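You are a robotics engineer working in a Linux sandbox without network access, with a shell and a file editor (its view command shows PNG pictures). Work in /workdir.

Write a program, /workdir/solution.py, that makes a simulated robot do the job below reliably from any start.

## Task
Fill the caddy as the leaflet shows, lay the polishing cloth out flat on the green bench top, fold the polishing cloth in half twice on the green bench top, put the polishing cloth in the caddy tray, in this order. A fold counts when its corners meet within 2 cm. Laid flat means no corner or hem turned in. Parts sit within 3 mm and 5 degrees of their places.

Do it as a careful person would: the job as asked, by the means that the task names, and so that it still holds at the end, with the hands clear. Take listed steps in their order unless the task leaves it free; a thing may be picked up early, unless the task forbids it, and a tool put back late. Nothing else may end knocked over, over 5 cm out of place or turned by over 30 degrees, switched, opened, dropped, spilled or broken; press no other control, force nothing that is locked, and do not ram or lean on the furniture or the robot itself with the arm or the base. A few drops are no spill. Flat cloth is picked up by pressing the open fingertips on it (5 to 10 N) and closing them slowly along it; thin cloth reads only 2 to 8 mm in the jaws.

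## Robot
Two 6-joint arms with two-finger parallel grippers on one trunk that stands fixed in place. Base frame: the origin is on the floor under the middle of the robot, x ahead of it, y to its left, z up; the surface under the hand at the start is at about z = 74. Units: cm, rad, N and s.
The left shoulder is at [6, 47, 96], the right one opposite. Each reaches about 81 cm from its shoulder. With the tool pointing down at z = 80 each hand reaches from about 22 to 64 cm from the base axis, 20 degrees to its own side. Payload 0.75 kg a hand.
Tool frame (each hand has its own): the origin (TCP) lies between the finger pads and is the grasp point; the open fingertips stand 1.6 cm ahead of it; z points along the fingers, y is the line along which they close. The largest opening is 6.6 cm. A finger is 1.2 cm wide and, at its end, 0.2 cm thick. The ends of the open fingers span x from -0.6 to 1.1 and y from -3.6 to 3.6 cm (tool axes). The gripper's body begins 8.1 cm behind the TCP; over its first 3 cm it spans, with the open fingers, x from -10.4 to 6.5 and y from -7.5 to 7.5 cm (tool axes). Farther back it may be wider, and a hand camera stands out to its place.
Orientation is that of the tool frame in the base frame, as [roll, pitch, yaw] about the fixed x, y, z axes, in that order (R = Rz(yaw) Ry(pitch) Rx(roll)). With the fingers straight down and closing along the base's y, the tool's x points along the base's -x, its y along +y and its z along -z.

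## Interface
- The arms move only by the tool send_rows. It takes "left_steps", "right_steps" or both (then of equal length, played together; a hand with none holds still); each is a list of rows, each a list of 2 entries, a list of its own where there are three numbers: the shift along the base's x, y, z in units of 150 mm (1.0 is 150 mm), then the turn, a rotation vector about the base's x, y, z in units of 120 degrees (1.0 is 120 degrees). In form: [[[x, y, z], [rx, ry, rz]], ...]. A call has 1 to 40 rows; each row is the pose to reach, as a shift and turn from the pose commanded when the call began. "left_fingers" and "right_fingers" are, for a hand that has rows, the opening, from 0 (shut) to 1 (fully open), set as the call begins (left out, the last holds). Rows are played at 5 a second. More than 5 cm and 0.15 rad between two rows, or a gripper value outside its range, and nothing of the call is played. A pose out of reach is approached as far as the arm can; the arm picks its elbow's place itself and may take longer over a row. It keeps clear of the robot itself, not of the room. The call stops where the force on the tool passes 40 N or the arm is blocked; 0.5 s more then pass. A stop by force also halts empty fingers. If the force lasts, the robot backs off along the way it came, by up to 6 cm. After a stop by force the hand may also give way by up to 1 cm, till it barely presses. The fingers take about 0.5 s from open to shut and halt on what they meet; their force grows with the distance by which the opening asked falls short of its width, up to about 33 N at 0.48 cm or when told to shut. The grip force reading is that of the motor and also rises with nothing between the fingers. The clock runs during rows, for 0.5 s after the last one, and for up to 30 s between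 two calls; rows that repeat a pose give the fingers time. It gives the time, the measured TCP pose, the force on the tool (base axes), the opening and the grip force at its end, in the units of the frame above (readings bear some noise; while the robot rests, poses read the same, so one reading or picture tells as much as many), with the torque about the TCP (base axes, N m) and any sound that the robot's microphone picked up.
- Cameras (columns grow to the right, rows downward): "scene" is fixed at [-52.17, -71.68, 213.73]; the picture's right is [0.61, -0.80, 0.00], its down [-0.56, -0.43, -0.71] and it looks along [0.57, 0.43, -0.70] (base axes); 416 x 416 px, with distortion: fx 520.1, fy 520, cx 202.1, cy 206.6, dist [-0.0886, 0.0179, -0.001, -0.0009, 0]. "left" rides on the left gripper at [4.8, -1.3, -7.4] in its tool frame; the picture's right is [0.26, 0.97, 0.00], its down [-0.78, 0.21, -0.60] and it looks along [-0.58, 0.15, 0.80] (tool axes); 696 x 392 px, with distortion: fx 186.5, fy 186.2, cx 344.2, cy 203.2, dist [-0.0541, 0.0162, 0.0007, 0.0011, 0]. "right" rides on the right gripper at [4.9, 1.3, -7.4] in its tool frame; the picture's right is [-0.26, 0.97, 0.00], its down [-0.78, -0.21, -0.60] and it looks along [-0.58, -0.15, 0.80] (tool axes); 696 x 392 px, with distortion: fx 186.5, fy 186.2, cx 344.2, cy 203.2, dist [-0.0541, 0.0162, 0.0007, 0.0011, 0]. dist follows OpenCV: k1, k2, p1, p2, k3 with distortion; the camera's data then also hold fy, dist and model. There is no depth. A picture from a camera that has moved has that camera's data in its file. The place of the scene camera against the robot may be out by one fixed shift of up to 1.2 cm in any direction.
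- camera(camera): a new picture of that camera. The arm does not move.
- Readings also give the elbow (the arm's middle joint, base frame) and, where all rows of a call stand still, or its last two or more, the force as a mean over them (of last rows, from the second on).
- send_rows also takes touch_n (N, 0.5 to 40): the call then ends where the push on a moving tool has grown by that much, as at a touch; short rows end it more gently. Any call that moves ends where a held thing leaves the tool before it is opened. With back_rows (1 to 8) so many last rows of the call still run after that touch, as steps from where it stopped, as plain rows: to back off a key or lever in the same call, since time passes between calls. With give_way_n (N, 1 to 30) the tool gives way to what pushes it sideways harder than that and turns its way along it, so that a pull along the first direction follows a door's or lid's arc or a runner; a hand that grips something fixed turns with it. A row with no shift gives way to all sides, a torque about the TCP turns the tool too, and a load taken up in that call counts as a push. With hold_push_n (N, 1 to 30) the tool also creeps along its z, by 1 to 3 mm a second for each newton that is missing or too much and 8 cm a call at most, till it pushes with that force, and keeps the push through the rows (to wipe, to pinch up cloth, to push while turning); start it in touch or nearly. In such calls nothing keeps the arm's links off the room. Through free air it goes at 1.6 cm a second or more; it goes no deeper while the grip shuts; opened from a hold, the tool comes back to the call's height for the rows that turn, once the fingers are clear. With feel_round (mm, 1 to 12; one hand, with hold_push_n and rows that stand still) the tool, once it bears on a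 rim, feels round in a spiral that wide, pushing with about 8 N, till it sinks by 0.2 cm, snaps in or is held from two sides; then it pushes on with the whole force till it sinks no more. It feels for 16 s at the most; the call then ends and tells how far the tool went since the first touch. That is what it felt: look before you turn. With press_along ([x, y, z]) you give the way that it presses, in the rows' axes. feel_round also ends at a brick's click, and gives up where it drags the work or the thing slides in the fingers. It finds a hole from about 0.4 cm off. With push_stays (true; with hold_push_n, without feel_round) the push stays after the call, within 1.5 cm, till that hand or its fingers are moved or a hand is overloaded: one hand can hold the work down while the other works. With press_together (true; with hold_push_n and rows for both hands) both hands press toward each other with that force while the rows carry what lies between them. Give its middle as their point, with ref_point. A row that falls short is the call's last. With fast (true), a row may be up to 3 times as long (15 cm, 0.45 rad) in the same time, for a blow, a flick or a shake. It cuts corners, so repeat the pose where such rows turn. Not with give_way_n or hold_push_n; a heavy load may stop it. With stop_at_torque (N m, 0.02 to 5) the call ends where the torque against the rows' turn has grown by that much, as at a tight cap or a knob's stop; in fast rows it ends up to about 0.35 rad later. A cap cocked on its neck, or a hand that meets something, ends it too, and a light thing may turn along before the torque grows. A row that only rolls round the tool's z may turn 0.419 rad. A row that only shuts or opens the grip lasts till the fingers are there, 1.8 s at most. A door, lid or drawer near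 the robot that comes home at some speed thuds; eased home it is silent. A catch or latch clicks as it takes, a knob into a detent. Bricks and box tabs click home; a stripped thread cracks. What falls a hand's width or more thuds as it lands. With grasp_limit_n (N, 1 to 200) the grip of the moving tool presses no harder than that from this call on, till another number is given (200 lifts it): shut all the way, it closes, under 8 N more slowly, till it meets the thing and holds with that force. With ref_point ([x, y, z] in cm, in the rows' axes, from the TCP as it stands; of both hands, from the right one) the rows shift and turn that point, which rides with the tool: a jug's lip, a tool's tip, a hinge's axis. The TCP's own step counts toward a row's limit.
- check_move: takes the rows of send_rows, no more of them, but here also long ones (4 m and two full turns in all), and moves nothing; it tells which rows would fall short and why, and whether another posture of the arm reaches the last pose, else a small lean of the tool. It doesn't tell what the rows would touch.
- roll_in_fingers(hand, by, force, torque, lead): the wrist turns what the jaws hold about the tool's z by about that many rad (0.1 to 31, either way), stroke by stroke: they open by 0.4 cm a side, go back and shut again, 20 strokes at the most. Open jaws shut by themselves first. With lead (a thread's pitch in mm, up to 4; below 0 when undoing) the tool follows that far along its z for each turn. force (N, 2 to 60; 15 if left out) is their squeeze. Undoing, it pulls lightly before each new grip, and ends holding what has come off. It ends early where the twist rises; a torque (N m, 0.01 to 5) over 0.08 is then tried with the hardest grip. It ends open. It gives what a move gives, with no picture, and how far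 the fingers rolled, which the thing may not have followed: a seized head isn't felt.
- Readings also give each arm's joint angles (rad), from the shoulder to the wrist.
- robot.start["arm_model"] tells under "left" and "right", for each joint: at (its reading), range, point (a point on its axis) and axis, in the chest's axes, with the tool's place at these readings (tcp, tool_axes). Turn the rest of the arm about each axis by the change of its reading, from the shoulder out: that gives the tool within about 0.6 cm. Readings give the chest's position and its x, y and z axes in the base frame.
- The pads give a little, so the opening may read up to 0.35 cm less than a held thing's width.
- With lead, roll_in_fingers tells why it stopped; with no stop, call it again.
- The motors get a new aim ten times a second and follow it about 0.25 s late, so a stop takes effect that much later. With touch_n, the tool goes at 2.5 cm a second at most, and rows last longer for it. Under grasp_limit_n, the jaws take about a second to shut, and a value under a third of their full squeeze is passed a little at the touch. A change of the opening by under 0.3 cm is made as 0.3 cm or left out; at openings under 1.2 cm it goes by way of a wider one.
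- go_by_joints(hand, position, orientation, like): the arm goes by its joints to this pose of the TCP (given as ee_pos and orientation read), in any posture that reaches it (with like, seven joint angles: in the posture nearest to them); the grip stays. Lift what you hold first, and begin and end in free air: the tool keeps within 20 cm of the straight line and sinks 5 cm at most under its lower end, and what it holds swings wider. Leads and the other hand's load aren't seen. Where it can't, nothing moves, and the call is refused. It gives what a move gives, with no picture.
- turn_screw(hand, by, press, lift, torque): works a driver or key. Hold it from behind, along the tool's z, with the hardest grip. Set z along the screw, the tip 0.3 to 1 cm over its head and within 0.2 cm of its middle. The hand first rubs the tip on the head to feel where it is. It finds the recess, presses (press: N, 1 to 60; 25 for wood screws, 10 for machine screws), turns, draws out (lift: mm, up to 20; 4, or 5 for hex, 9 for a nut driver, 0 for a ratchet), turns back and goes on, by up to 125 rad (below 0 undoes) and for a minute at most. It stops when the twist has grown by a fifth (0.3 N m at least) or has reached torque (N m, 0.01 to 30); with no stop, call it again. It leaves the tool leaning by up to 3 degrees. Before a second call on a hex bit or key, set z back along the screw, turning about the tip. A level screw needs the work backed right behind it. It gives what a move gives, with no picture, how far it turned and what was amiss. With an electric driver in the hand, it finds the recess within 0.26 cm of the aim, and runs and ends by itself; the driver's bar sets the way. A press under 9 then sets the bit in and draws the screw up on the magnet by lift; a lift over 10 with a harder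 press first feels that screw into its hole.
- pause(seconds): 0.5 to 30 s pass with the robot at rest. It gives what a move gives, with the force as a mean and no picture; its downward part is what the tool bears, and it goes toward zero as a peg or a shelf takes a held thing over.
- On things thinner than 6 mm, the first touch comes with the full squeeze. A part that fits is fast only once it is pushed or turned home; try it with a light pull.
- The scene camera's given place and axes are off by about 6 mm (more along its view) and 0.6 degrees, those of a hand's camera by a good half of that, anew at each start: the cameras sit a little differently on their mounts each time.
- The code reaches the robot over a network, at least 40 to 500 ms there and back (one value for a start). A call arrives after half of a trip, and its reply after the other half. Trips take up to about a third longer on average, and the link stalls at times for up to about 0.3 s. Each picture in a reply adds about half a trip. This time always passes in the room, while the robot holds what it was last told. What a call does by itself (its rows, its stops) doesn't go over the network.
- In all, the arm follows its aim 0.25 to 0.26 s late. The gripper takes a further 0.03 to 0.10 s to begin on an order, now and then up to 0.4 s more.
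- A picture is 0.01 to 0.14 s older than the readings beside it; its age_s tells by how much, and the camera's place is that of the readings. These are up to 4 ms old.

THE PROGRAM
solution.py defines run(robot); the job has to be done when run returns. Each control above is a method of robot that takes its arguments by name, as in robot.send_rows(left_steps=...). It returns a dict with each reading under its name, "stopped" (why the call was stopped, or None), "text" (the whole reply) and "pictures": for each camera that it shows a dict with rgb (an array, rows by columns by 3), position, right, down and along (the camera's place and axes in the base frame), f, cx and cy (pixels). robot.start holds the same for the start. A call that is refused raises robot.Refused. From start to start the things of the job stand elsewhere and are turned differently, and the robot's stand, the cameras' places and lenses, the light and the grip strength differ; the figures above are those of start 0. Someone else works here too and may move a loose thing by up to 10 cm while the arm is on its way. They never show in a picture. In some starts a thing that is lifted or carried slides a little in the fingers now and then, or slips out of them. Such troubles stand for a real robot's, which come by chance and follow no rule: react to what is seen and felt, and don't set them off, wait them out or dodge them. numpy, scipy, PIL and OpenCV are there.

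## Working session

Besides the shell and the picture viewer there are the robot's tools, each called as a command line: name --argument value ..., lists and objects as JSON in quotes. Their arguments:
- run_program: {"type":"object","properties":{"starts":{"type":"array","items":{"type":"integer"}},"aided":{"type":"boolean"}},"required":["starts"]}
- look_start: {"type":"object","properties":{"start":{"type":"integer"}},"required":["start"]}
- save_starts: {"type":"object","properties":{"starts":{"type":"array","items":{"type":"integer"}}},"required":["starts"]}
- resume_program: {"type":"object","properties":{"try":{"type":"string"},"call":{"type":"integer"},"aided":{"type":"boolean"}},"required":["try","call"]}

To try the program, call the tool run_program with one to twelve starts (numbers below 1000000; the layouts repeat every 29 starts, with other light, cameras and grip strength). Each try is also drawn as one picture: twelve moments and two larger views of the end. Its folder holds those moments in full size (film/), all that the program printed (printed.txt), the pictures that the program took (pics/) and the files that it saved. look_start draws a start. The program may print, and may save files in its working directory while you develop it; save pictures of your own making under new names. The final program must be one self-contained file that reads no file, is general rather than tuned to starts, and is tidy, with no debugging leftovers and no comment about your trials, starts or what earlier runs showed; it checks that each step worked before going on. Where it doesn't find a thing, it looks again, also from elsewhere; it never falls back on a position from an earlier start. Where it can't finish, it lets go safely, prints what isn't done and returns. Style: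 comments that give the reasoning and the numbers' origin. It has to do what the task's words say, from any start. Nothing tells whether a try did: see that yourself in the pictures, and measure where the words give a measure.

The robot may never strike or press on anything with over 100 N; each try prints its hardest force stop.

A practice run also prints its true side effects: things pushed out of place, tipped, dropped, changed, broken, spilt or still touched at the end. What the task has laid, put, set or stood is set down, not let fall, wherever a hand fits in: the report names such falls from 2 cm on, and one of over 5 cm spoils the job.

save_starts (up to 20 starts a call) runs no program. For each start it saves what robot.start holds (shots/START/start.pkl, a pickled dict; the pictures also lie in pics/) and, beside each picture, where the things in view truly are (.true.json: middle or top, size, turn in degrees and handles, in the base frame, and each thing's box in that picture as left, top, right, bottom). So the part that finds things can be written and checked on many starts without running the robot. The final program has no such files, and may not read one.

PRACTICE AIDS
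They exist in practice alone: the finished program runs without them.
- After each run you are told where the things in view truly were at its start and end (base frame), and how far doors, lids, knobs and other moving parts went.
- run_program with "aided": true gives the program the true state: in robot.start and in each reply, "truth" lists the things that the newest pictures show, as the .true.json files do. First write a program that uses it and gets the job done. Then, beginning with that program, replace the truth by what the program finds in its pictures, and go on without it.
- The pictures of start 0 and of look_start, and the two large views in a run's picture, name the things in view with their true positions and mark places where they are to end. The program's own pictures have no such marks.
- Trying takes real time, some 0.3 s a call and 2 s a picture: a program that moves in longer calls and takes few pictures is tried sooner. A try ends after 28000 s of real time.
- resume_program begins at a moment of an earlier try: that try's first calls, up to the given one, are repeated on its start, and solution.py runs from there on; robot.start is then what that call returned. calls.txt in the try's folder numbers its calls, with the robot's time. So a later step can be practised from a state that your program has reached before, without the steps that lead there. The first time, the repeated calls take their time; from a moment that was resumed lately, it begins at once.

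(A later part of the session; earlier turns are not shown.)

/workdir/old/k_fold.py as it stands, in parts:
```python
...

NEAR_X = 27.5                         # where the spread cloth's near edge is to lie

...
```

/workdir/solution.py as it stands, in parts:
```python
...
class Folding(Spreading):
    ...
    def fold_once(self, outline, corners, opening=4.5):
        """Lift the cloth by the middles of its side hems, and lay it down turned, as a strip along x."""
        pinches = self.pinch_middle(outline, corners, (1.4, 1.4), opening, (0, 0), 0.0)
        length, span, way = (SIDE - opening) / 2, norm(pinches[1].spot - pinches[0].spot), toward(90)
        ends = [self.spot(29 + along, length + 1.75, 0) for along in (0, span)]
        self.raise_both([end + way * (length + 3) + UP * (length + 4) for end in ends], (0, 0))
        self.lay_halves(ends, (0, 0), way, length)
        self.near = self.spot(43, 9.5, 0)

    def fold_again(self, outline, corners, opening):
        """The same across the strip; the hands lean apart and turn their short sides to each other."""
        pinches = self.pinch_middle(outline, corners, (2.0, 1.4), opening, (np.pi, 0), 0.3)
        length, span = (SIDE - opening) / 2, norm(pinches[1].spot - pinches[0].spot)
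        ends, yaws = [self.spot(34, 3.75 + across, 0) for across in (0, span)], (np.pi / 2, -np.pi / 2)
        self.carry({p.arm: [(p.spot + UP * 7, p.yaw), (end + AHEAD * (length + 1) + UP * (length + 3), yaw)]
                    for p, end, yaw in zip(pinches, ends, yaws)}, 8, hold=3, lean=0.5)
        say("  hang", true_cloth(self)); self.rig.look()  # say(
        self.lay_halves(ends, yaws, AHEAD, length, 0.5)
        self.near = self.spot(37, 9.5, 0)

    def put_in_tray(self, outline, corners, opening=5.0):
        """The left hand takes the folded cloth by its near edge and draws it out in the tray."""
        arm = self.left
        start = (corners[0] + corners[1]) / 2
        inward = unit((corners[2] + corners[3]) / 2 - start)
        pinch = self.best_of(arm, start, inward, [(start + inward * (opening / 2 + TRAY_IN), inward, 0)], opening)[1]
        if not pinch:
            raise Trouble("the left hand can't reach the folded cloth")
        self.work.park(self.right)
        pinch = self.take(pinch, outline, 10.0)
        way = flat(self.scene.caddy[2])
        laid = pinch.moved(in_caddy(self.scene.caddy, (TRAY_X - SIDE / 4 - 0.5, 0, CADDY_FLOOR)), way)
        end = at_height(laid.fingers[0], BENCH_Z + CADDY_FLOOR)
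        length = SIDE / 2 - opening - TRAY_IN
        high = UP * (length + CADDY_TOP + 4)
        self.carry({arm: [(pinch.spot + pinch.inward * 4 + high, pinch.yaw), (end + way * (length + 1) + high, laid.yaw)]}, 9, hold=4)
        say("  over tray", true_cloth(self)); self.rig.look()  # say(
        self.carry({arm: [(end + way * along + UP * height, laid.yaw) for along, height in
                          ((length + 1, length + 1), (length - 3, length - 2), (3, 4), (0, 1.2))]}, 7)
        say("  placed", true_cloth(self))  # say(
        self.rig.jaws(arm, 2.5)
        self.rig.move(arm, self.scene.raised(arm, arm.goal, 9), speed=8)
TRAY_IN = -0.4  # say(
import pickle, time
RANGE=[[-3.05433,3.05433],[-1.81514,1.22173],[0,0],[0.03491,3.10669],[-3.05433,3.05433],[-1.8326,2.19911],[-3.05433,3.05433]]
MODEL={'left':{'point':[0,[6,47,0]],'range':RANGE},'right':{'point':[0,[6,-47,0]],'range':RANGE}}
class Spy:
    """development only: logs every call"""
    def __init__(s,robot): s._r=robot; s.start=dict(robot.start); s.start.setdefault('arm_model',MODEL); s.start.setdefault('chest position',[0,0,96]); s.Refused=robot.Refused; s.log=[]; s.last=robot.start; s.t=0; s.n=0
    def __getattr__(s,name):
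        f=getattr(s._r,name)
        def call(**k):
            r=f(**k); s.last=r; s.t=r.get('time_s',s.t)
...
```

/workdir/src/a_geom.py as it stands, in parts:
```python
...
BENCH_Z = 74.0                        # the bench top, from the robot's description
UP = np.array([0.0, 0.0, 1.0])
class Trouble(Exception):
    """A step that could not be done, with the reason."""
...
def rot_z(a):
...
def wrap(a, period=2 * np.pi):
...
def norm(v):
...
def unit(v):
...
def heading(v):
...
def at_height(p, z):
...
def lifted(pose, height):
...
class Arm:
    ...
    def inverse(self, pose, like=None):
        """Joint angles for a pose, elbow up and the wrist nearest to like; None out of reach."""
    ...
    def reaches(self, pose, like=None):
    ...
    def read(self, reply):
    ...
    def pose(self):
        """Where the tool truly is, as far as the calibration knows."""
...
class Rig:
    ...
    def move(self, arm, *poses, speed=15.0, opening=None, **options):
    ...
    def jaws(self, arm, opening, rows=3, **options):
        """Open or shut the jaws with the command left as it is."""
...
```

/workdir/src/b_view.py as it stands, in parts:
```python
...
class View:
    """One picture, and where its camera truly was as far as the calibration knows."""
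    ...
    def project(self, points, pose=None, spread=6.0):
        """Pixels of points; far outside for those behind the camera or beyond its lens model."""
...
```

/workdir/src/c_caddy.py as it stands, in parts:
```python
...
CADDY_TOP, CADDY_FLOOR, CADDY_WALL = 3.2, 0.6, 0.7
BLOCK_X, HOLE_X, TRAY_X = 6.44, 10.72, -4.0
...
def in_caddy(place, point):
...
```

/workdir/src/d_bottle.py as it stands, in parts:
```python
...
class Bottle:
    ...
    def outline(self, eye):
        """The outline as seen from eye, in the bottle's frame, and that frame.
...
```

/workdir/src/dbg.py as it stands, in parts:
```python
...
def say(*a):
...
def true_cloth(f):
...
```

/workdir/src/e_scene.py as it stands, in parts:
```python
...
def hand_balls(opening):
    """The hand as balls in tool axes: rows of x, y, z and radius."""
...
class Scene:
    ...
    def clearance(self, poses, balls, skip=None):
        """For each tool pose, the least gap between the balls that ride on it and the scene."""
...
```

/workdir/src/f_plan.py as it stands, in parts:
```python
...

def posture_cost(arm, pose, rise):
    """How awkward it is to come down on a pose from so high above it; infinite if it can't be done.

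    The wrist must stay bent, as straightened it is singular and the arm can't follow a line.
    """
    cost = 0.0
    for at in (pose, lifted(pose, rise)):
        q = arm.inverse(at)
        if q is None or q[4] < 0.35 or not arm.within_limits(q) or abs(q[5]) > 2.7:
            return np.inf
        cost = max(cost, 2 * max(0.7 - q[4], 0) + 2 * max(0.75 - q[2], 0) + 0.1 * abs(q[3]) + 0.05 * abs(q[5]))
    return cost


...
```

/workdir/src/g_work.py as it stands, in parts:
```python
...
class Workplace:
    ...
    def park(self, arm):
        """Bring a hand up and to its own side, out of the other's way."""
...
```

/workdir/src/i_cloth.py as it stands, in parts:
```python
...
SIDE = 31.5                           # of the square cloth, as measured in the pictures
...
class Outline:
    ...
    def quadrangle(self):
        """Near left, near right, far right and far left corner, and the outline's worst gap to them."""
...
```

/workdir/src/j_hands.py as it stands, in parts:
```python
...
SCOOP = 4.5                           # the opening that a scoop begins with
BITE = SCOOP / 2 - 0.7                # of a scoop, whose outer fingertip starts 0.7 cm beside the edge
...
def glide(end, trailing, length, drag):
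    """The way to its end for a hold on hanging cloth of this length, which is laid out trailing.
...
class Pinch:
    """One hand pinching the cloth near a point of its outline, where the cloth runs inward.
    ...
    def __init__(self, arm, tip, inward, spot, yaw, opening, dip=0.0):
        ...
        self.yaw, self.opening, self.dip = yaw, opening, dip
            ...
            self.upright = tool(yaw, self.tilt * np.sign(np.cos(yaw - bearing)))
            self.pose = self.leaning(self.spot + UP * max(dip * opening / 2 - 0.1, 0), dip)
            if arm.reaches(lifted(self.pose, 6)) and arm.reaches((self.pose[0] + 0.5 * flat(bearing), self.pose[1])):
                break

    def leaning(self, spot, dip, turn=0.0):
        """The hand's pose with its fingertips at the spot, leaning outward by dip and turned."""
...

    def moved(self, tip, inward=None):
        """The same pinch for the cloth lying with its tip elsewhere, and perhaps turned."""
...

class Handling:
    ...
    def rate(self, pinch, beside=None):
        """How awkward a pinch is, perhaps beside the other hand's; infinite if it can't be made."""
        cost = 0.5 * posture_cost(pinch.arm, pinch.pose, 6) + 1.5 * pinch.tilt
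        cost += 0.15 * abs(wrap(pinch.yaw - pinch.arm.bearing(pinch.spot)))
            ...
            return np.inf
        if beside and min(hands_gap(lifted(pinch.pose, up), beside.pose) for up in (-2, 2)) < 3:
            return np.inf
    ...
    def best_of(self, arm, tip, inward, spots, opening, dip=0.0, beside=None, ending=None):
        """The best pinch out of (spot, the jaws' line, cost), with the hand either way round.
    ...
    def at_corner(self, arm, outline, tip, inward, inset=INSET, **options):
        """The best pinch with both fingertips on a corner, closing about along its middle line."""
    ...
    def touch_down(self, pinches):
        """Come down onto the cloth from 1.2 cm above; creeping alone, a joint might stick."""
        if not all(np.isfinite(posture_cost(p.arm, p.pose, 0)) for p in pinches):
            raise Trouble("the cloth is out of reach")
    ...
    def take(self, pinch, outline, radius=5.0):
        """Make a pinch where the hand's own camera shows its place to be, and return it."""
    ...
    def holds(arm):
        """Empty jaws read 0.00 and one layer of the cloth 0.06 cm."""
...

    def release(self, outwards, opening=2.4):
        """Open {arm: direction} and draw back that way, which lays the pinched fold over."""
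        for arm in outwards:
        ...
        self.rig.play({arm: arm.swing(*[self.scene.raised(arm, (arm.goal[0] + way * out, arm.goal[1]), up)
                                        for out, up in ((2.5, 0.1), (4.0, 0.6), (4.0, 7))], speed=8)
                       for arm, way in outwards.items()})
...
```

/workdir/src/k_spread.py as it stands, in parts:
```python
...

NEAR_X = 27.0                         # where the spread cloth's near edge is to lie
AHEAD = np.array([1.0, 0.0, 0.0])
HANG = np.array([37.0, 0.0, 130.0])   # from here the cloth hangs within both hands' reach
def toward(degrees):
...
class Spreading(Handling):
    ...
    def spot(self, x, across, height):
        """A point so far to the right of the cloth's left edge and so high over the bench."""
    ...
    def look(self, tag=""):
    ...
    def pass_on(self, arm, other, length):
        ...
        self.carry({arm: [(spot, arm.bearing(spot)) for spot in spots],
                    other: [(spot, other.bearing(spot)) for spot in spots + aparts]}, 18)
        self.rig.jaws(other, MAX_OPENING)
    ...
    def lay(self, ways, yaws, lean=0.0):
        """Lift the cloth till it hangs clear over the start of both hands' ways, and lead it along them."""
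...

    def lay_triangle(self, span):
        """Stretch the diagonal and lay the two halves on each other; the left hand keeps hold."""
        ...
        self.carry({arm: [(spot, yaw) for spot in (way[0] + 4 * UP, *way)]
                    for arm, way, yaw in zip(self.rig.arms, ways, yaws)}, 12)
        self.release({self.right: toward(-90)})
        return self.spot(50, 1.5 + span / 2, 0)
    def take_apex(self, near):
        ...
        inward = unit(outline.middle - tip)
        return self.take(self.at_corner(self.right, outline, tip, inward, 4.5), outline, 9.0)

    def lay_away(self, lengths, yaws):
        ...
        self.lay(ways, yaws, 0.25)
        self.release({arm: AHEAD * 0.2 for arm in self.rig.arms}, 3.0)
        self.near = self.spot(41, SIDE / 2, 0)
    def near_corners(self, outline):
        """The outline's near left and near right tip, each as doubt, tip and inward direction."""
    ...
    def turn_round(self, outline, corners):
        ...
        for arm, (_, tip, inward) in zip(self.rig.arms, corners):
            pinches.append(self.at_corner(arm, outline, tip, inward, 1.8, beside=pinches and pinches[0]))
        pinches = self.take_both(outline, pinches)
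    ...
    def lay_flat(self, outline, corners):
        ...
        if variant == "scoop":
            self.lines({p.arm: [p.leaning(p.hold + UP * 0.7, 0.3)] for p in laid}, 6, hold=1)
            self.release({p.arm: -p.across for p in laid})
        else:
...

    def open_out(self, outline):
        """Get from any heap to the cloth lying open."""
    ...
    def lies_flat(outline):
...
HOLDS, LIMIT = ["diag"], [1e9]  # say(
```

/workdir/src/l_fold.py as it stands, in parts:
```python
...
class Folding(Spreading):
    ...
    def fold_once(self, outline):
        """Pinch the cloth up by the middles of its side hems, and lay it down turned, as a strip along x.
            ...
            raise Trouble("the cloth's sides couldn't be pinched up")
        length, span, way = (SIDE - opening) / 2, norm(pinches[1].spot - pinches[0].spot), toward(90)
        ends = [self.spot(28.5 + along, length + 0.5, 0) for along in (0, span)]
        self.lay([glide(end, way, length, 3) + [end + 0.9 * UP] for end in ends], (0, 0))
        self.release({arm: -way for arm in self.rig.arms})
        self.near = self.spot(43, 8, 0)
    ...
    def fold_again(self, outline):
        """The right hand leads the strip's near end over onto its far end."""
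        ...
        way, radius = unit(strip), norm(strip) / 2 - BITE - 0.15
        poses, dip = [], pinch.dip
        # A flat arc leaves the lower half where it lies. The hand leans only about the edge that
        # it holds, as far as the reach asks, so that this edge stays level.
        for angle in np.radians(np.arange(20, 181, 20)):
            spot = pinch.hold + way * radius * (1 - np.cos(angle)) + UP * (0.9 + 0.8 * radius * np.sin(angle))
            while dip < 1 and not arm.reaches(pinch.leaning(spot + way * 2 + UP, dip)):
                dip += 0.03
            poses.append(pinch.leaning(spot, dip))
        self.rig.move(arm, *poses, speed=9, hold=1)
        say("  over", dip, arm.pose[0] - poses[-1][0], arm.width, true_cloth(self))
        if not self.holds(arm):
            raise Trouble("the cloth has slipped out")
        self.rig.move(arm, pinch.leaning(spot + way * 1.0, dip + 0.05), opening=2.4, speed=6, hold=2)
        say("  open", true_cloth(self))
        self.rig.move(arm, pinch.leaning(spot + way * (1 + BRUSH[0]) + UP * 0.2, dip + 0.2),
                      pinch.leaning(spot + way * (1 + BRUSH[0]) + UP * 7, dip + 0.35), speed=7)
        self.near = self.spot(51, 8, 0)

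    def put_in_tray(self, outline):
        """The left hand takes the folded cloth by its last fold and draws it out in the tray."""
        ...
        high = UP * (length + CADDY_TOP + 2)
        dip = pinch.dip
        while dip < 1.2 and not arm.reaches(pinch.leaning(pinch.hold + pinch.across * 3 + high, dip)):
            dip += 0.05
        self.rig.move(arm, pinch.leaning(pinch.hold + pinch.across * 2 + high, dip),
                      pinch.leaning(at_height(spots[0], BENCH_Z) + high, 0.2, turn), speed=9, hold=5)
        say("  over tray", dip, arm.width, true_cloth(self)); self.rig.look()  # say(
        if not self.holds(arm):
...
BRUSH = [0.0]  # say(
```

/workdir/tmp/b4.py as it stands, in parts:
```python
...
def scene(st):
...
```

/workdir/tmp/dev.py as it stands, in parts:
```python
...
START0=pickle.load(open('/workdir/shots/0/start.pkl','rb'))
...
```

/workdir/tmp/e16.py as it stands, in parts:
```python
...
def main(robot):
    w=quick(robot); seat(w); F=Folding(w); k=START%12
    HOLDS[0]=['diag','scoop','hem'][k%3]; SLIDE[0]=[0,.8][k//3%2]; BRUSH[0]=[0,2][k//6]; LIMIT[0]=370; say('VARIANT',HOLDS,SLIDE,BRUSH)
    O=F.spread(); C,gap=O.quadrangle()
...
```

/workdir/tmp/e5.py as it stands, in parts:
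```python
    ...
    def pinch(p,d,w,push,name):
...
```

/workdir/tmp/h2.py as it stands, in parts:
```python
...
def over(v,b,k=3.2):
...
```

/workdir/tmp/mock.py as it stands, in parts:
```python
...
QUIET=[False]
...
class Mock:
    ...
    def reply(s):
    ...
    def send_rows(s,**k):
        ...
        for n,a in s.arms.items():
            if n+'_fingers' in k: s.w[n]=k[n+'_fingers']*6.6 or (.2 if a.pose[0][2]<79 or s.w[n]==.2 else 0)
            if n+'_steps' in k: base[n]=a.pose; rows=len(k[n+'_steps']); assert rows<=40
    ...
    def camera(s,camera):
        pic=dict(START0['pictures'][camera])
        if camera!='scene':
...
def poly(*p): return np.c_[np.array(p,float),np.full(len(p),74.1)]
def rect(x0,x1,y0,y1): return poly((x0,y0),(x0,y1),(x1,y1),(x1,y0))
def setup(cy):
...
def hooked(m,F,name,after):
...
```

```bash
cd /workdir; cat > tmp/mock4.py <<'E'
from mock import *
import mock, dev
class M2(Mock):
    hang=None
    def send_rows(s,**k):
        before=dict(s.w); r=Mock.send_rows(s,**k)
        for n,a in s.arms.items():
            if k.get(n+'_fingers')==0 and s.hang and norm((a.pose[0]-HANG)[:2])<9: s.w[n]=.17
            if k.get(n+'_fingers')==0 and before[n] in(.06,.17): s.w[n]=before[n]
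        return s.reply()
    def camera(s,camera):
        if camera=='scene' or not s.hang or abs(s.arms[camera].pose[1][2,2])>.1: return Mock.camera(s,camera)
        pic=dict(START0['pictures'][camera]); a=s.arms[camera]; a.width=s.w[camera]; v=View(pic,a); im=np.zeros((392,696,3),np.uint8); im[:]=(130,150,125)
        L=s.hang[0]; P=HANG+np.array([[0,0,0],[1,1,-L],[6,2,13-L],[-5,-4,13-L],[0,3,13-L],[1,-2,13-L]]); u=v.project(np.linspace(P[:,None],P[None],8).reshape(-1,3),spread=30); u=u[u[:,0]>-9e3]
        cv2.fillConvexPoly(im,cv2.convexHull(u.astype(np.int32)),(135,100,10)); pic['rgb']=im
        return dict(pictures={camera:pic})
mock.Mock=M2; Mock=M2.__mro__[1]
QUIET[0]='-v' not in sys.argv
def stage(n): print('--',n,round(m.t))
for cy in map(int,[a for a in sys.argv[1:] if a!='-v']):
    print('=====',cy); m,w,F=setup(cy); e=F.edge
    def tri(*a): m.poly=poly((29,e-1),(29,e-41),(52,e-21))
    hooked(m,F,'lay_triangle',tri)
    def nxt(*a):
        if len(m.hang)>1: m.hang=m.hang[1:]
    hooked(m,F,'pass_on',nxt)
    for hang in([20,41],[20,30,41]):
        m.hang=hang; m.poly=poly((47,cy-42),(40,cy-49),(38,cy-58),(50,cy-63),(56,cy-53),(53,cy-48))
        stage('open_out'); t=time.time(); O=F.look('x'); F.open_out(O); print('cpu',time.time()-t)
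    m.hang=None
    for v in('diag','scoop','hem','turn'):
      for P in (poly((29,e-1),(29,e-32.5),(55,e-30),(55,e-3)),poly((33,e-5),(28,e-36),(55,e-37),(55,e-8))):
        stage(v); dev.HOLDS[0]=v; m.poly=P; O=F.look('a'); (F.turn_round if v=='turn' else F.lay_flat)(O,F.near_corners(O))
    stage('fold1'); m.poly=rect(27,58.5,e,e-31.5); O=F.look('f'); print(F.lies_flat(O)); F.fold_once(O)
    for b in(0,2):
        dev.BRUSH[0]=b; stage('fold2'); m.poly=rect(27.3,58.8,e-.5,e-16.2); O=F.look('1'); F.fold_again(O)
    stage('tray'); m.poly=rect(43,58.8,e-.5,e-16.2); O=F.look('2'); F.put_in_tray(O); stage('end')
E
cd tmp; cat dev.py | head -20; python3 mock4.py 14 19 29
```

```text
import sys,pickle,json,glob,os,time
import numpy as np, cv2
from PIL import Image
np.set_printoptions(suppress=True,precision=2,linewidth=220)
for _f in sorted(glob.glob('/workdir/src/[a-z]_*.py')): exec(compile(open(_f).read(),_f,'exec'))
D=np.radians
def say(*a): print(*a)
def loadpic(f):
    d=json.load(open(f[:-4]+'.json')); d['rgb']=np.array(Image.open(f).convert('RGB')); return d
def show(ims,cols,f='/workdir/tmp/v.png'):
    ims=[np.clip(i,0,255).astype(np.uint8) for i in ims]
    H=max(i.shape[0] for i in ims); W=max(i.shape[1] for i in ims); rows=(len(ims)+cols-1)//cols
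    G=np.zeros((rows*H,cols*W,3),np.uint8)
    for k,i in enumerate(ims):
        if i.ndim==2: i=np.dstack([i]*3)
        G[k//cols*H:k//cols*H+i.shape[0],k%cols*W:k%cols*W+i.shape[1]]=i
    Image.fromarray(G).save(f)
START0=pickle.load(open('/workdir/shots/0/start.pkl','rb'))
class Run:
    """a logged run: arms, and views with the joint angles taken from the picture's own pose"""
===== 14
-- open_out 4
  MOCK hands -0.2 [ 37.71 -17.18 114.16]
  MOCK hands -0.7 [ 45.21 -21.34  81.8 ]
  MOCK hands -0.8 [ 45.12 -21.34  79.74]
  MOCK hands -0.4 [ 45.01 -21.34  76.73]
  MOCK hands 0.2 [ 45.01 -21.34  75.65]
  MOCK hands 0.2 [ 45.01 -21.34  75.65]
  MOCK hands -0.5 [ 45.01 -21.34  77.69]
  MOCK hands -1.0 [ 44.9  -21.37  81.52]
cpu 2.134026050567627
-- open_out 138
  MOCK hands -0.2 [ 37.71 -17.18 114.16]
  MOCK hands -0.7 [ 45.21 -21.34  81.8 ]
  MOCK hands -0.8 [ 45.12 -21.34  79.74]
  MOCK hands -0.4 [ 45.01 -21.34  76.73]
  MOCK hands 0.2 [ 45.01 -21.34  75.65]
  MOCK hands 0.2 [ 45.01 -21.34  75.65]
  MOCK hands -0.5 [ 45.01 -21.34  77.69]
  MOCK hands -1.0 [ 44.9  -21.37  81.52]
cpu 2.656331777572632
-- diag 312
  MOCK gap left 0.7 [29.04 -2.84 75.65]
-- diag 373
-- scoop 435Traceback (most recent call last):
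  File "/workdir/tmp/mock4.py", line 33, in <module>
    stage(v); dev.HOLDS[0]=v; m.poly=P; O=F.look('a'); (F.turn_round if v=='turn' else F.lay_flat)(O,F.near_corners(O))
                                                       ~~~~~~~~~~~~~~~~~~~~~~~~~~~~~~~~~~~~~~~~~~~^^^^^^^^^^^^^^^^^^^^^
  File "/workdir/src/k_spread.py", line 206, in lay_flat
    pinches.append(self.best_of(arm, tip, unit(along + square), [(tip + along * 3 + square * BITE, square, 0)], SCOOP, 0.17, **options))
                   ~~~~~~~~~~~~^^^^^^^^^^^^^^^^^^^^^^^^^^^^^^^^^^^^^^^^^^^^^^^^^^^^^^^^^^^^^^^^^^^^^^^^^^^^^^^^^^^^^^^^^^^^^^^^^^^^^^^^
  File "/workdir/src/j_hands.py", line 148, in best_of
    raise Trouble(f"the {arm.name} hand can't reach the cloth at {np.round(tip[:2])}")
dev.Trouble: the right hand can't reach the cloth at [ 29. -33.]
```

```bash
cd /workdir/tmp; cat > j4.py <<'E'
from mock import *
m,w,F=setup(14); e=F.edge
tip=np.array([29,e-32.5,74.1]); 
for arm,tip,al in((F.right,tip,1),(F.right,F.endings[1][0],1),(F.left,F.endings[0][0],-1),(F.left,np.array([29,e-1,74.1]),-1)):
  for yaw in(np.pi/2,-np.pi/2):
    p=Pinch(arm,tip,unit([1,al,0]),tip+[BITE,3*al,0],yaw,SCOOP,.17); b=hand_balls(4.5)
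    print(arm.name,tip,yaw,p.tilt,arm.inverse(p.pose),posture_cost(arm,p.pose,6),F.rate(p),F.scene.clearance([lifted(p.pose,.5)],b[b[:,2]<-.9]))
E
python3 j4.py
```

```text
right [ 29.  -33.5  74.1] 1.5707963267948966 0.0 [ 0.68  0.29  2.42 -0.35  0.31 -0.57] inf inf [2.96]
right [ 29.  -33.5  74.1] -1.5707963267948966 0.0 [ 0.66  0.28  2.43 -0.35  0.31  2.56] inf inf [2.96]
right [ 27.  -32.5  74.1] 1.5707963267948966 0.0 [ 0.75  0.28  2.45 -0.39  0.31 -0.45] inf inf [1.54]
right [ 27.  -32.5  74.1] -1.5707963267948966 0.0 [ 0.74  0.27  2.47 -0.39  0.3   2.68] inf inf [1.54]
left [27.  -1.  74.1] 1.5707963267948966 0.0 [ 1.21  0.92  1.13 -0.18  1.04  2.87] inf inf [1.54]
left [27.  -1.  74.1] -1.5707963267948966 0.0 [ 1.22  0.94  1.09 -0.18  1.06 -0.27] 0.03183859644572391 0.0783633199822242 [1.54]
left [29.  -2.  74.1] 1.5707963267948966 0.0 [ 1.19  0.98  1.   -0.18  1.1   2.83] inf inf [2.96]
left [29.  -2.  74.1] -1.5707963267948966 0.0 [ 1.19  1.    0.96 -0.18  1.12 -0.31] 0.03323502947654908 0.0827800166228046 [2.96]
```

```bash
cd /workdir; python3 - <<'E'
s=open('src/f_plan.py').read()
s=s.replace("def posture_cost(arm, pose, rise):","def posture_cost(arm, pose, rise, bend=0.35):").replace("q[4] < 0.35 or","q[4] < bend or")
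open('src/f_plan.py','w').write(s)
s=open('src/j_hands.py').read()
s=s.replace("posture_cost(pinch.arm, pinch.pose, 6)","posture_cost(pinch.arm, pinch.pose, 6, 0.22)").replace("posture_cost(p.arm, p.pose, 0)","posture_cost(p.arm, p.pose, 0, 0.18)")
s=s.replace("beside.pose) for up","beside) for up").replace("perhaps beside the other hand's;","perhaps beside the other hand's pose;")
s=s.replace('''    def release(self, outwards, opening=2.4):
        """Open {arm: direction} and draw back that way, which lays the pinched fold over."""''','''    def release(self, outwards, opening=2.4):
        """Open {arm: shift} and draw back by that much, which lays the pinched fold over."""''')
s=s.replace("((2.5, 0.1), (4.0, 0.6), (4.0, 7))","((0.6, 0.1), (1, 0.6), (1, 7))")
open('src/j_hands.py','w').write(s)
s=open('src/k_spread.py').read()
s=s.replace("beside=pinches and pinches[0]","beside=pinches and pinches[0].pose")
s=s.replace("self.at_corner(self.right, outline, tip, inward, 4.5)","self.at_corner(self.right, outline, tip, inward, 4.5, beside=self.left.pose)")
s=s.replace("zip(self.rig.arms, ways, yaws)}, 12)","zip(self.rig.arms, ways, yaws)}, 12, lean=0.35)")
s=s.replace("self.release({self.right: toward(-90)})","self.release({self.right: 3 * toward(-90)})")
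s=s.replace("self.release({arm: AHEAD * 0.2 for arm in self.rig.arms}, 3.0)","self.release({arm: AHEAD for arm in self.rig.arms}, 3.0)")
s=s.replace("p.leaning(p.hold + UP * 0.7, 0.3)","p.leaning(p.hold + UP * 0.8, 0.1)").replace("self.release({p.arm: -p.across for p in laid})","self.release({p.arm: -2.2 * p.across for p in laid})")
s=s.replace("NEAR_X = 27.0 ","NEAR_X = 27.5 ")
open('src/k_spread.py','w').write(s)
s=open('src/l_fold.py').read()
s=s.replace("self.release({arm: -way for arm in self.rig.arms})","self.release({arm: -4 * way for arm in self.rig.arms})").replace("self.spot(28.5 + along","self.spot(29 + along")
open('src/l_fold.py','w').write(s)
E
cd tmp; python3 mock4.py 14 19 29
```

```text
===== 14
-- open_out 4
  MOCK hands -0.2 [ 37.71 -17.18 114.16]
  MOCK hands 1.2 [ 44.57 -21.48  83.84]
cpu 2.121694803237915
-- open_out 139
  MOCK hands -0.2 [ 37.71 -17.18 114.16]
  MOCK hands 1.2 [ 44.57 -21.48  83.84]
cpu 2.599156379699707
-- diag 313
-- diag 374
-- scoop 437
-- scoop 498
  MOCK hands 1.3 [ 35.26 -30.12  85.75]
-- hem 558
-- hem 618
-- turn 679
-- turn 735
-- fold1 792
True
-- fold2 844
-- fold2 876
-- tray 905
-- end 944
===== 19
-- open_out 4
  MOCK hands -0.2 [ 37.71 -17.18 114.16]
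  MOCK hands 1.4 [ 44.21 -17.83  86.7 ]
cpu 2.1214561462402344
-- open_out 137
  MOCK hands -0.2 [ 37.71 -17.18 114.16]
  MOCK hands 1.4 [ 44.21 -17.83  86.7 ]
cpu 2.7105162143707275
-- diag 310
-- diag 370
-- scoop 432
-- scoop 491
-- hem 549
  MOCK hands 1.7 [ 38.31 -18.1   92.62]
-- hem 607
-- turn 666
-- turn 723
-- fold1 781
True
-- fold2 832
-- fold2 864
  MOCK gap right 0.6 [59.   -5.05 76.1 ]
-- tray 893
-- end 932
===== 29
-- open_out 4
  MOCK hands -0.2 [ 37.71 -17.18 114.16]
  MOCK hands 1.4 [ 44.21 -17.83  86.7 ]
cpu 2.3143575191497803
-- open_out 137
  MOCK hands -0.2 [ 37.71 -17.18 114.16]
  MOCK hands 1.4 [ 44.21 -17.83  86.7 ]
cpu 2.8981053829193115
-- diag 310
-- diag 370
-- scoop 431
-- scoop 491
-- hem 549
  MOCK hands 1.7 [ 38.31 -18.1   92.62]
-- hem 607
-- turn 666
-- turn 722
-- fold1 780
True
-- fold2 831
-- fold2 864
  MOCK gap right 0.6 [59.   -5.05 76.1 ]
-- tray 893
-- end 933
```

```bash
cd /workdir; python3 - <<'E'
s=open('src/j_hands.py').read()
s=s.replace('''    def moved(self, tip, inward=None):''','''    def reaching(self, spots, dip):
        """Poses for the spots in turn; the hand leans outward more as the reach asks, and never less."""
        poses = []
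        for spot in spots:
            while dip < 1.2 and not self.arm.reaches(self.leaning(spot + 0.5 * self.across, dip)):
                dip += 0.03
            poses.append(self.leaning(spot, dip))
        say("  dip", dip, self.tilt)
        return poses

    def moved(self, tip, inward=None):''')
open('src/j_hands.py','w').write(s)
s=open('src/k_spread.py').read()
s=s.replace("for spot in spots + aparts]}, 18)","for spot in spots + aparts]}, 18, lean=0.6)")
open('src/k_spread.py','w').write(s)
s=open('src/l_fold.py').read()
a=s.index("        poses, dip = [], pinch.dip"); b=s.index("        self.near = self.spot(51, 8, 0)")
s=s[:a]+'''        # A flat arc leaves the lower half where it lies. The hand leans only about the edge that
        # it holds, so that this edge stays level.
        arc = [pinch.hold + way * radius * (1 - np.cos(angle)) + UP * (0.9 + 0.8 * radius * np.sin(angle))
               for angle in np.radians(np.arange(20, 181, 20))]
        *poses, opened, brushed, away = pinch.reaching(
            arc + [arc[-1] + way * along + UP * up for along, up in ((1, 0), (1 + BRUSH[0], 0.3), (BRUSH[0], 6))], pinch.dip)
        self.rig.move(arm, *poses, speed=9, hold=1)
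        say("  over", arm.pose[0] - poses[-1][0], arm.width, true_cloth(self))
        if not self.holds(arm):
            raise Trouble("the cloth has slipped out")
        self.rig.move(arm, opened, opening=2.4, speed=6, hold=2)
        say("  open", true_cloth(self))
        self.rig.move(arm, brushed, away, speed=7)
'''+s[b:]
a=s.index("        dip = pinch.dip\n        while dip < 1.2"); b=s.index("                      pinch.leaning(at_height(spots[0]")
s=s[:a]+'''        self.rig.move(arm, *pinch.reaching([pinch.hold + pinch.across * 2 + high], pinch.dip),
'''+s[b:]
s=s.replace('say("  over tray", dip, ','say("  over tray", ')
open('src/l_fold.py','w').write(s)
E
cd tmp; python3 mock4.py 14 19 -v | grep -e "^--\|MOCK\|dip\|Trace\|Error\|Trouble\|===\|hover"|cut -c1-150
```

```text
===== 14
-- open_out 4
  hover right 47 [-0.2, 0.0] 0.9599999785423279 yaw [81.0, 0.0, 0.0] c2 [-0.2, 0.0]
  MOCK hands 1.2 [ 44.57 -21.48  83.84]
-- open_out 138
  hover right 120 [-0.2, 0.0] 0.9599999785423279 yaw [81.0, 0.0, 0.0] c2 [-0.2, 0.0]
  MOCK hands 1.2 [ 44.57 -21.48  83.84]
-- diag 310
  hover left 140 [0.0, -0.2] 0.9900000095367432 yaw [-112.0, 0.0, 23.0] c0 [0.0, -0.1]
  hover right 147 [0.0, 0.2] 0.9800000190734863 yaw [-45.0, 0.0, 0.0] c1 [0.0, 0.2]
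-- diag 371
  hover left 169 [0.2, -0.2] 0.9700000286102295 yaw [-99.0, 20.0, 46.0] c0 [0.1, -0.2]
  hover right 176 [0.2, 0.0] 0.949999988079071 yaw [-54.0, 0.0, 0.0] c1 [-0.0, -0.2]
-- scoop 434
  hover left 198 [0.0, -0.2] 0.9900000095367432 yaw [-90.0, 0.0, 45.0] c0 [0.0, -0.1]
  hover right 205 [0.0, 0.0] 0.9800000190734863 yaw [90.0, 0.0, -45.0] c1 [0.0, -0.0]
-- scoop 495
  hover left 226 [0.2, -0.2] 0.9700000286102295 yaw [-99.0, 16.0, 45.0] c0 [0.1, -0.2]
  MOCK hands 1.3 [ 35.26 -30.12  85.75]
  hover right 233 [0.2, 0.0] 0.9399999976158142 yaw [81.0, 0.0, -45.0] c1 [-0.0, -0.2]
-- hem 555
  hover left 254 [0.0, -0.2] 0.9900000095367432 yaw [-90.0, 4.0, 45.0] c0 [0.0, -0.1]
  hover right 261 [0.0, 0.0] 0.9800000190734863 yaw [90.0, 0.0, -45.0] c1 [0.0, -0.0]
-- hem 615
  hover left 283 [0.2, -0.2] 0.9800000190734863 yaw [-99.0, 28.0, 45.0] c0 [0.1, -0.2]
  hover right 290 [0.2, 0.0] 0.949999988079071 yaw [81.0, 0.0, -45.0] c1 [-0.0, -0.2]
-- turn 676
  hover left 312 [0.0, -0.2] 0.9900000095367432 yaw [-114.0, 0.0, 23.0] c0 [0.0, -0.1]
  hover right 319 [0.0, 0.0] 0.9800000190734863 yaw [-43.0, 0.0, 0.0] c1 [0.0, -0.0]
-- turn 732
  hover left 339 [0.0, -0.2] 0.9599999785423279 yaw [-99.0, 20.0, 46.0] c0 [0.0, -0.0]
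  hover right 346 [0.2, 0.2] 0.949999988079071 yaw [-52.0, 0.0, 0.0] c1 [0.1, 0.1]
-- fold1 789
-- fold2 841
  hover right 386 [0.0, 0.0] 0.9599999785423279 yaw [91.0, 0.0, -0.0] c0 [-0.0, -7.8]
  dip 0.41 0.0
-- fold2 873
  hover right 401 [0.2, 0.0] 0.9599999785423279 yaw [90.0, 0.0, 0.0] c0 [0.1, -7.8]
  dip 0.56 0.0
-- tray 901
  hover left 415 [0.0, 0.0] 0.9700000286102295 yaw [-90.0, 28.0, -0.0] c0 [-0.0, -7.8]
  dip 0.42 0.49
-- end 939
===== 19
-- open_out 4
  hover right 47 [0.0, 0.0] 0.9599999785423279 yaw [81.0, 0.0, 0.0] c2 [-0.2, 0.1]
  MOCK hands 1.4 [ 44.21 -17.83  86.7 ]
-- open_out 136
  hover right 120 [0.0, 0.0] 0.9599999785423279 yaw [81.0, 0.0, 0.0] c2 [-0.2, 0.1]
  MOCK hands 1.4 [ 44.21 -17.83  86.7 ]
-- diag 308
  hover left 140 [0.0, 0.0] 0.9800000190734863 yaw [-112.0, 0.0, 23.0] c0 [0.0, 0.1]
  hover right 147 [0.2, 0.2] 0.9599999785423279 yaw [-45.0, 0.0, 0.0] c1 [0.1, 0.1]
-- diag 367
  hover left 169 [0.2, 0.0] 0.9599999785423279 yaw [-98.0, 4.0, 46.0] c0 [0.1, 0.1]
  hover right 176 [0.2, 0.0] 0.949999988079071 yaw [-54.0, 0.0, 0.0] c1 [0.1, -0.2]
-- scoop 429
  hover left 198 [0.0, -0.2] 0.9800000190734863 yaw [-91.0, 0.0, 45.0] c0 [0.0, -0.2]
  hover right 205 [0.2, 0.2] 0.9399999976158142 yaw [89.0, 0.0, -45.0] c1 [-0.1, 0.1]
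-- scoop 488
  hover left 226 [0.2, 0.0] 0.949999988079071 yaw [-99.0, 0.0, 45.0] c0 [0.1, 0.1]
  hover right 233 [0.2, 0.0] 0.9599999785423279 yaw [81.0, 0.0, -45.0] c1 [0.1, -0.2]
-- hem 546
  hover left 254 [0.0, -0.2] 0.9800000190734863 yaw [-91.0, 0.0, 45.0] c0 [0.0, -0.2]
  MOCK hands 1.7 [ 38.31 -18.1   92.62]
  hover right 261 [0.2, 0.2] 0.9399999976158142 yaw [89.0, 0.0, -45.0] c1 [-0.1, 0.1]
-- hem 604
  hover left 283 [0.2, 0.0] 0.949999988079071 yaw [-99.0, 12.0, 45.0] c0 [0.1, 0.1]
  hover right 290 [0.2, 0.0] 0.949999988079071 yaw [81.0, 0.0, -45.0] c1 [0.1, -0.2]
-- turn 663
  hover left 312 [0.0, -0.2] 0.9700000286102295 yaw [-135.0, 0.0, 0.0] c0 [0.0, -0.2]
  hover right 319 [0.2, 0.2] 0.949999988079071 yaw [-45.0, 0.0, 0.0] c1 [-0.1, 0.1]
-- turn 720
  hover left 339 [0.2, 0.0] 0.9399999976158142 yaw [-98.0, 8.0, 46.0] c0 [0.1, 0.1]
  hover right 346 [0.0, 0.0] 0.9599999785423279 yaw [-49.0, 0.0, 0.0] c1 [0.0, -0.1]
-- fold1 778
-- fold2 829
  hover right 386 [0.0, 0.0] 0.9300000071525574 yaw [90.0, 0.0, 0.0] c0 [-0.1, -7.8]
  dip 0.71 0.0
-- fold2 861
  hover right 401 [0.2, 0.0] 0.9800000190734863 yaw [90.0, 0.0, 0.0] c0 [0.1, -7.8]
  dip 1.22 0.0
  MOCK gap right -2.4 [58.73 -5.05 76.11]
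  MOCK limit right 0 [ 0.89  1.21  1.01 -1.68  0.83  0.57]
-- tray 890
  hover left 415 [0.0, 0.2] 0.9700000286102295 yaw [-90.0, 16.0, -0.0] c0 [-0.0, -7.6]
  dip 0.45 0.28
-- end 929
```

```bash
cd /workdir; python3 - <<'E'
s=open('src/j_hands.py').read()
a=s.index("    def reaching("); b=s.index("    def moved(")
s=s[:a]+'''    def reaching(self, spot, dip):
        """Like leaning, but leaning farther if the reach asks for it."""
        while dip < 1.2 and not self.arm.reaches(self.leaning(spot + 0.5 * self.across, dip)):
            dip += 0.03
        say("  dip", dip, self.tilt)
        return self.leaning(spot, dip)

'''+s[b:]
s=s.replace("self.spot + UP * max(dip * opening / 2 - 0.1, 0)","self.spot + UP * max(np.sin(dip) * opening / 2 - 0.1, 0)")
open('src/j_hands.py','w').write(s)
s=open('src/l_fold.py').read()
a=s.index("        length, span, way = ")
s=s[:a]+'''        length, span = (SIDE - opening) / 2, norm(pinches[1].spot - pinches[0].spot)
        if STRIP[0] == "x":
            way, yaws, ends = toward(90), (0, 0), [np.array([29 + along, min(self.edge, 0.5) - length - 0.5, BENCH_Z]) for along in (0, span)]
            self.near = self.spot(43, 9, 0)
        else:
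            way, yaws, ends = AHEAD, (0, 0), [np.array([29.2, min(self.edge, -0.5) - 1.4 - across, BENCH_Z]) for across in (0, span)]
            self.near = self.spot(35, 18, 0)
        self.lay([glide(end, way, length, 3) + [end + 0.9 * UP] for end in ends], yaws)
        self.release({arm: -3 * way for arm in self.rig.arms})

    def scoop_side(self, arm, outline, dip):
        """Scoop up the middle of the cloth's near side; return that pinch and the way to the far side."""
        corners = np.roll(outline.quadrangle()[0], STRIP[0] == "y", 0)
        near, far = corners[:2].mean(0), corners[2:].mean(0)
        square = np.cross(UP, unit(corners[1] - corners[0]))
        spot = near + square * (np.cos(dip) * SCOOP / 2 - 0.7)
        pinch = self.best_of(arm, near, square, [(spot, square, 0)], SCOOP, dip)
        return self.take(pinch, outline, 11.0), far - near

    def fold_again(self, outline):
        """The right hand leads the strip's near end over onto its far end."""
        arm = self.right
        pinch, strip = self.scoop_side(arm, outline, 0.17)
        way, radius = unit(strip), norm(strip) / 2 - BITE - 0.15
        # A flat arc leaves the lower half where it lies. The hand leans only about the edge that
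        # it holds, so that this edge stays level.
        lean = -0.4 if STRIP[0] == "y" else 0.3
        poses = []
        for share in np.linspace(0, 1, 10)[1:]:
            spot = pinch.hold + way * radius * (1 - np.cos(np.pi * share)) + UP * (0.9 + 0.8 * radius * np.sin(np.pi * share))
            poses.append(pinch.reaching(spot, pinch.dip + (lean - pinch.dip) * share))
        self.rig.move(arm, *poses, speed=9, hold=1)
        say("  over", arm.pose[0] - poses[-1][0], arm.width, true_cloth(self))
        if not self.holds(arm):
            raise Trouble("the cloth has slipped out")
        opened, brushed, away = (pinch.reaching(spot + way * along + UP * up, lean)
                                 for along, up in ((1, 0.3), (1 + BRUSH[0], 0.6), (BRUSH[0], 6)))
        self.rig.move(arm, opened, opening=2.4, speed=6, hold=2)
        say("  open", true_cloth(self))
        self.rig.move(arm, brushed, away, speed=7)
        self.near = pinch.tip + 0.75 * strip

    def put_in_tray(self, outline):
        """The left hand takes the folded cloth by its last fold and draws it out in the tray."""
        arm = self.left
        self.work.park(self.right)
        pinch, depth = self.scoop_side(arm, outline, 0.55 if STRIP[0] == "y" else 0.4)
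        turn = wrap(self.scene.caddy[2] - heading(pinch.across), np.pi / 2)
        way, length = rot_z(turn) @ pinch.across, norm(depth) - BITE
        end = in_caddy(self.scene.caddy, (TRAY_X, 0, CADDY_FLOOR)) - way * (norm(depth) / 2 - BITE)
        spots = glide(end, way, length, 2) + [end + UP * 0.9]
        high = UP * (length + CADDY_TOP + 2)
        self.rig.move(arm, pinch.reaching(pinch.hold - pinch.across + 0.4 * high, pinch.dip), pinch.reaching(pinch.hold - pinch.across + high, pinch.dip),
                      pinch.leaning(at_height(spots[0], BENCH_Z) + high, 0.2, turn), speed=9, hold=5)
        say("  over tray", arm.width, true_cloth(self)); self.rig.look()  # say(
        if not self.holds(arm):
            raise Trouble("the cloth has slipped out")
        self.rig.move(arm, *[pinch.leaning(spot, 0.2, turn) for spot in spots], speed=7, hold=1)
        say("  placed", true_cloth(self))  # say(
        self.rig.jaws(arm, 2.0)
        self.rig.move(arm, pinch.leaning(spots[-1] - way * 0.8 + UP * 1.5, 0.2, turn), pinch.leaning(spots[-1] - way * 2 + UP * 9, 0.2, turn), speed=7)
BRUSH, STRIP = [0.0], ["x"]  # say(
'''
open('src/l_fold.py','w').write(s)
s=open('tmp/mock4.py').read()
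a=s.index("    stage('fold1')")
s=s[:a]+'''    for v in'xy':
        dev.STRIP[0]=v; stage('fold1'+v); m.poly=rect(27.5,59,e,e-31.5); O=F.look('f'); F.fold_once(O); y=min(e,.5) if v=='x' else min(e,-.5)
        for b in(0,2):
            dev.BRUSH[0]=b; stage('fold2'); m.poly=rect(27.6,59.1,y-.5,y-16.2) if v=='x' else rect(27.2,43,y,y-31.5); O=F.look('1'); F.fold_again(O)
        stage('tray'); m.poly=rect(43.3,59.1,y-.5,y-16.2) if v=='x' else rect(27.2,43,y-15.7,y-31.5); O=F.look('2'); F.put_in_tray(O); stage('end')
'''
s=s.replace("for hang in([20,41],[20,30,41]):","for hang in([20,41],[20,30,41])[:2*ALL]:").replace("for v in('diag','scoop','hem','turn'):","for v in('diag','scoop','hem','turn')[:4*ALL]:").replace("if a!='-v'","if a[0]!='-'").replace("def stage","ALL='-f' not in sys.argv\ndef stage")
open('tmp/mock4.py','w').write(s)
s=open('tmp/e16.py').read()
s=s.replace("SLIDE[0]=[0,.8][k//3%2];","SLIDE[0]=[0,.8][k//6]; STRIP[0]='xy'[k//3%2];").replace("say('VARIANT',HOLDS,","say('VARIANT',HOLDS,STRIP,")
open('tmp/e16.py','w').write(s)
E
cd tmp; python3 mock4.py 14 29 -v -f | grep -e "^--\|MOCK\|dip\|Trace\|Error\|Trouble\|===\|hover"|cut -c1-150 | sed 's/  dip//' | tr '\n' ' ' | sed 's/--/\n--/g'
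```

```text
===== 14 
-- fold1x 4 
-- fold2 52   hover right 30 [0.0, 0.0] 0.9599999785423279 yaw [90.0, 0.0, -0.0] c0 [0.0, -7.8]  0.18 0.0  0.2 0.0  0.21 0.0  0.23 0.0  0.24 0.0  0.26 0.0  0.27 0.0  0.29 0.0  0.36 0.0  0.42 0.0  0.42 0.0  0.3 0.0 
-- fold2 85   hover right 45 [0.0, 0.2] 0.9399999976158142 yaw [90.0, 0.0, -0.0] c0 [-0.0, -7.6]  0.18 0.0  0.2 0.0  0.21 0.0  0.23 0.0  0.24 0.0  0.26 0.0  0.27 0.0  0.29 0.0  0.39 0.0  0.42 0.0  0.54 0.0  0.42 0.0 
-- tray 113   hover left 59 [0.2, 0.0] 0.949999988079071 yaw [-90.0, 28.0, -0.0] c0 [0.1, -7.8]  0.4 0.49  0.4 0.49 
-- end 152 
-- fold1y 152 
-- fold2 200   hover right 96 [0.0, -0.2] 0.9399999976158142 yaw [0.0, 0.0, -0.0] c3 [-7.8, -0.0]  0.11 0.0  0.04 0.0  -0.02 0.0  -0.08 0.0  -0.15 0.0  -0.21 0.0  -0.27 0.0  -0.34 0.0  -0.4 0.0  -0.4 0.0  -0.4 0.0  -0.4 0.0 
-- fold2 229   hover right 109 [0.0, -0.2] 0.9399999976158142 yaw [-0.0, 0.0, -0.0] c0 [7.9, -0.0]  0.11 0.0  0.04 0.0  -0.02 0.0  -0.08 0.0  -0.15 0.0  -0.21 0.0  -0.27 0.0  -0.34 0.0  -0.4 0.0  -0.4 0.0  -0.4 0.0  -0.4 0.0 
-- tray 256 Traceback (most recent call last):
  File "/workdir/tmp/mock4.py", line 39, in <module>
    stage('tray'); m.poly=rect(43.3,59.1,y-.5,y-16.2) if v=='x' else rect(27.2,43,y-15.7,y-31.5); O=F.look('2'); F.put_in_tray(O); stage('end')
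                                                                                                                 ~~~~~~~~~~~~~^^^
  File "/workdir/src/l_fold.py", line 81, in put_in_tray
    pinch, depth = self.scoop_side(arm, outline, 0.55 if STRIP[0] == "y" else 0.4)
                   ~~~~~~~~~~~~~~~^^^^^^^^^^^^^^^^^^^^^^^^^^^^^^^^^^^^^^^^^^^^^^^^
  File "/workdir/src/l_fold.py", line 51, in scoop_side
    pinch = self.best_of(arm, near, square, [(spot, square, 0)], SCOOP, dip)
  File "/workdir/src/j_hands.py", line 155, in best_of
    raise Trouble(f"the {arm.name} hand can't reach the cloth at {np.round(tip[:2])}")
dev.Trouble: the left hand can't reach the cloth at [ 35. -17.]
```

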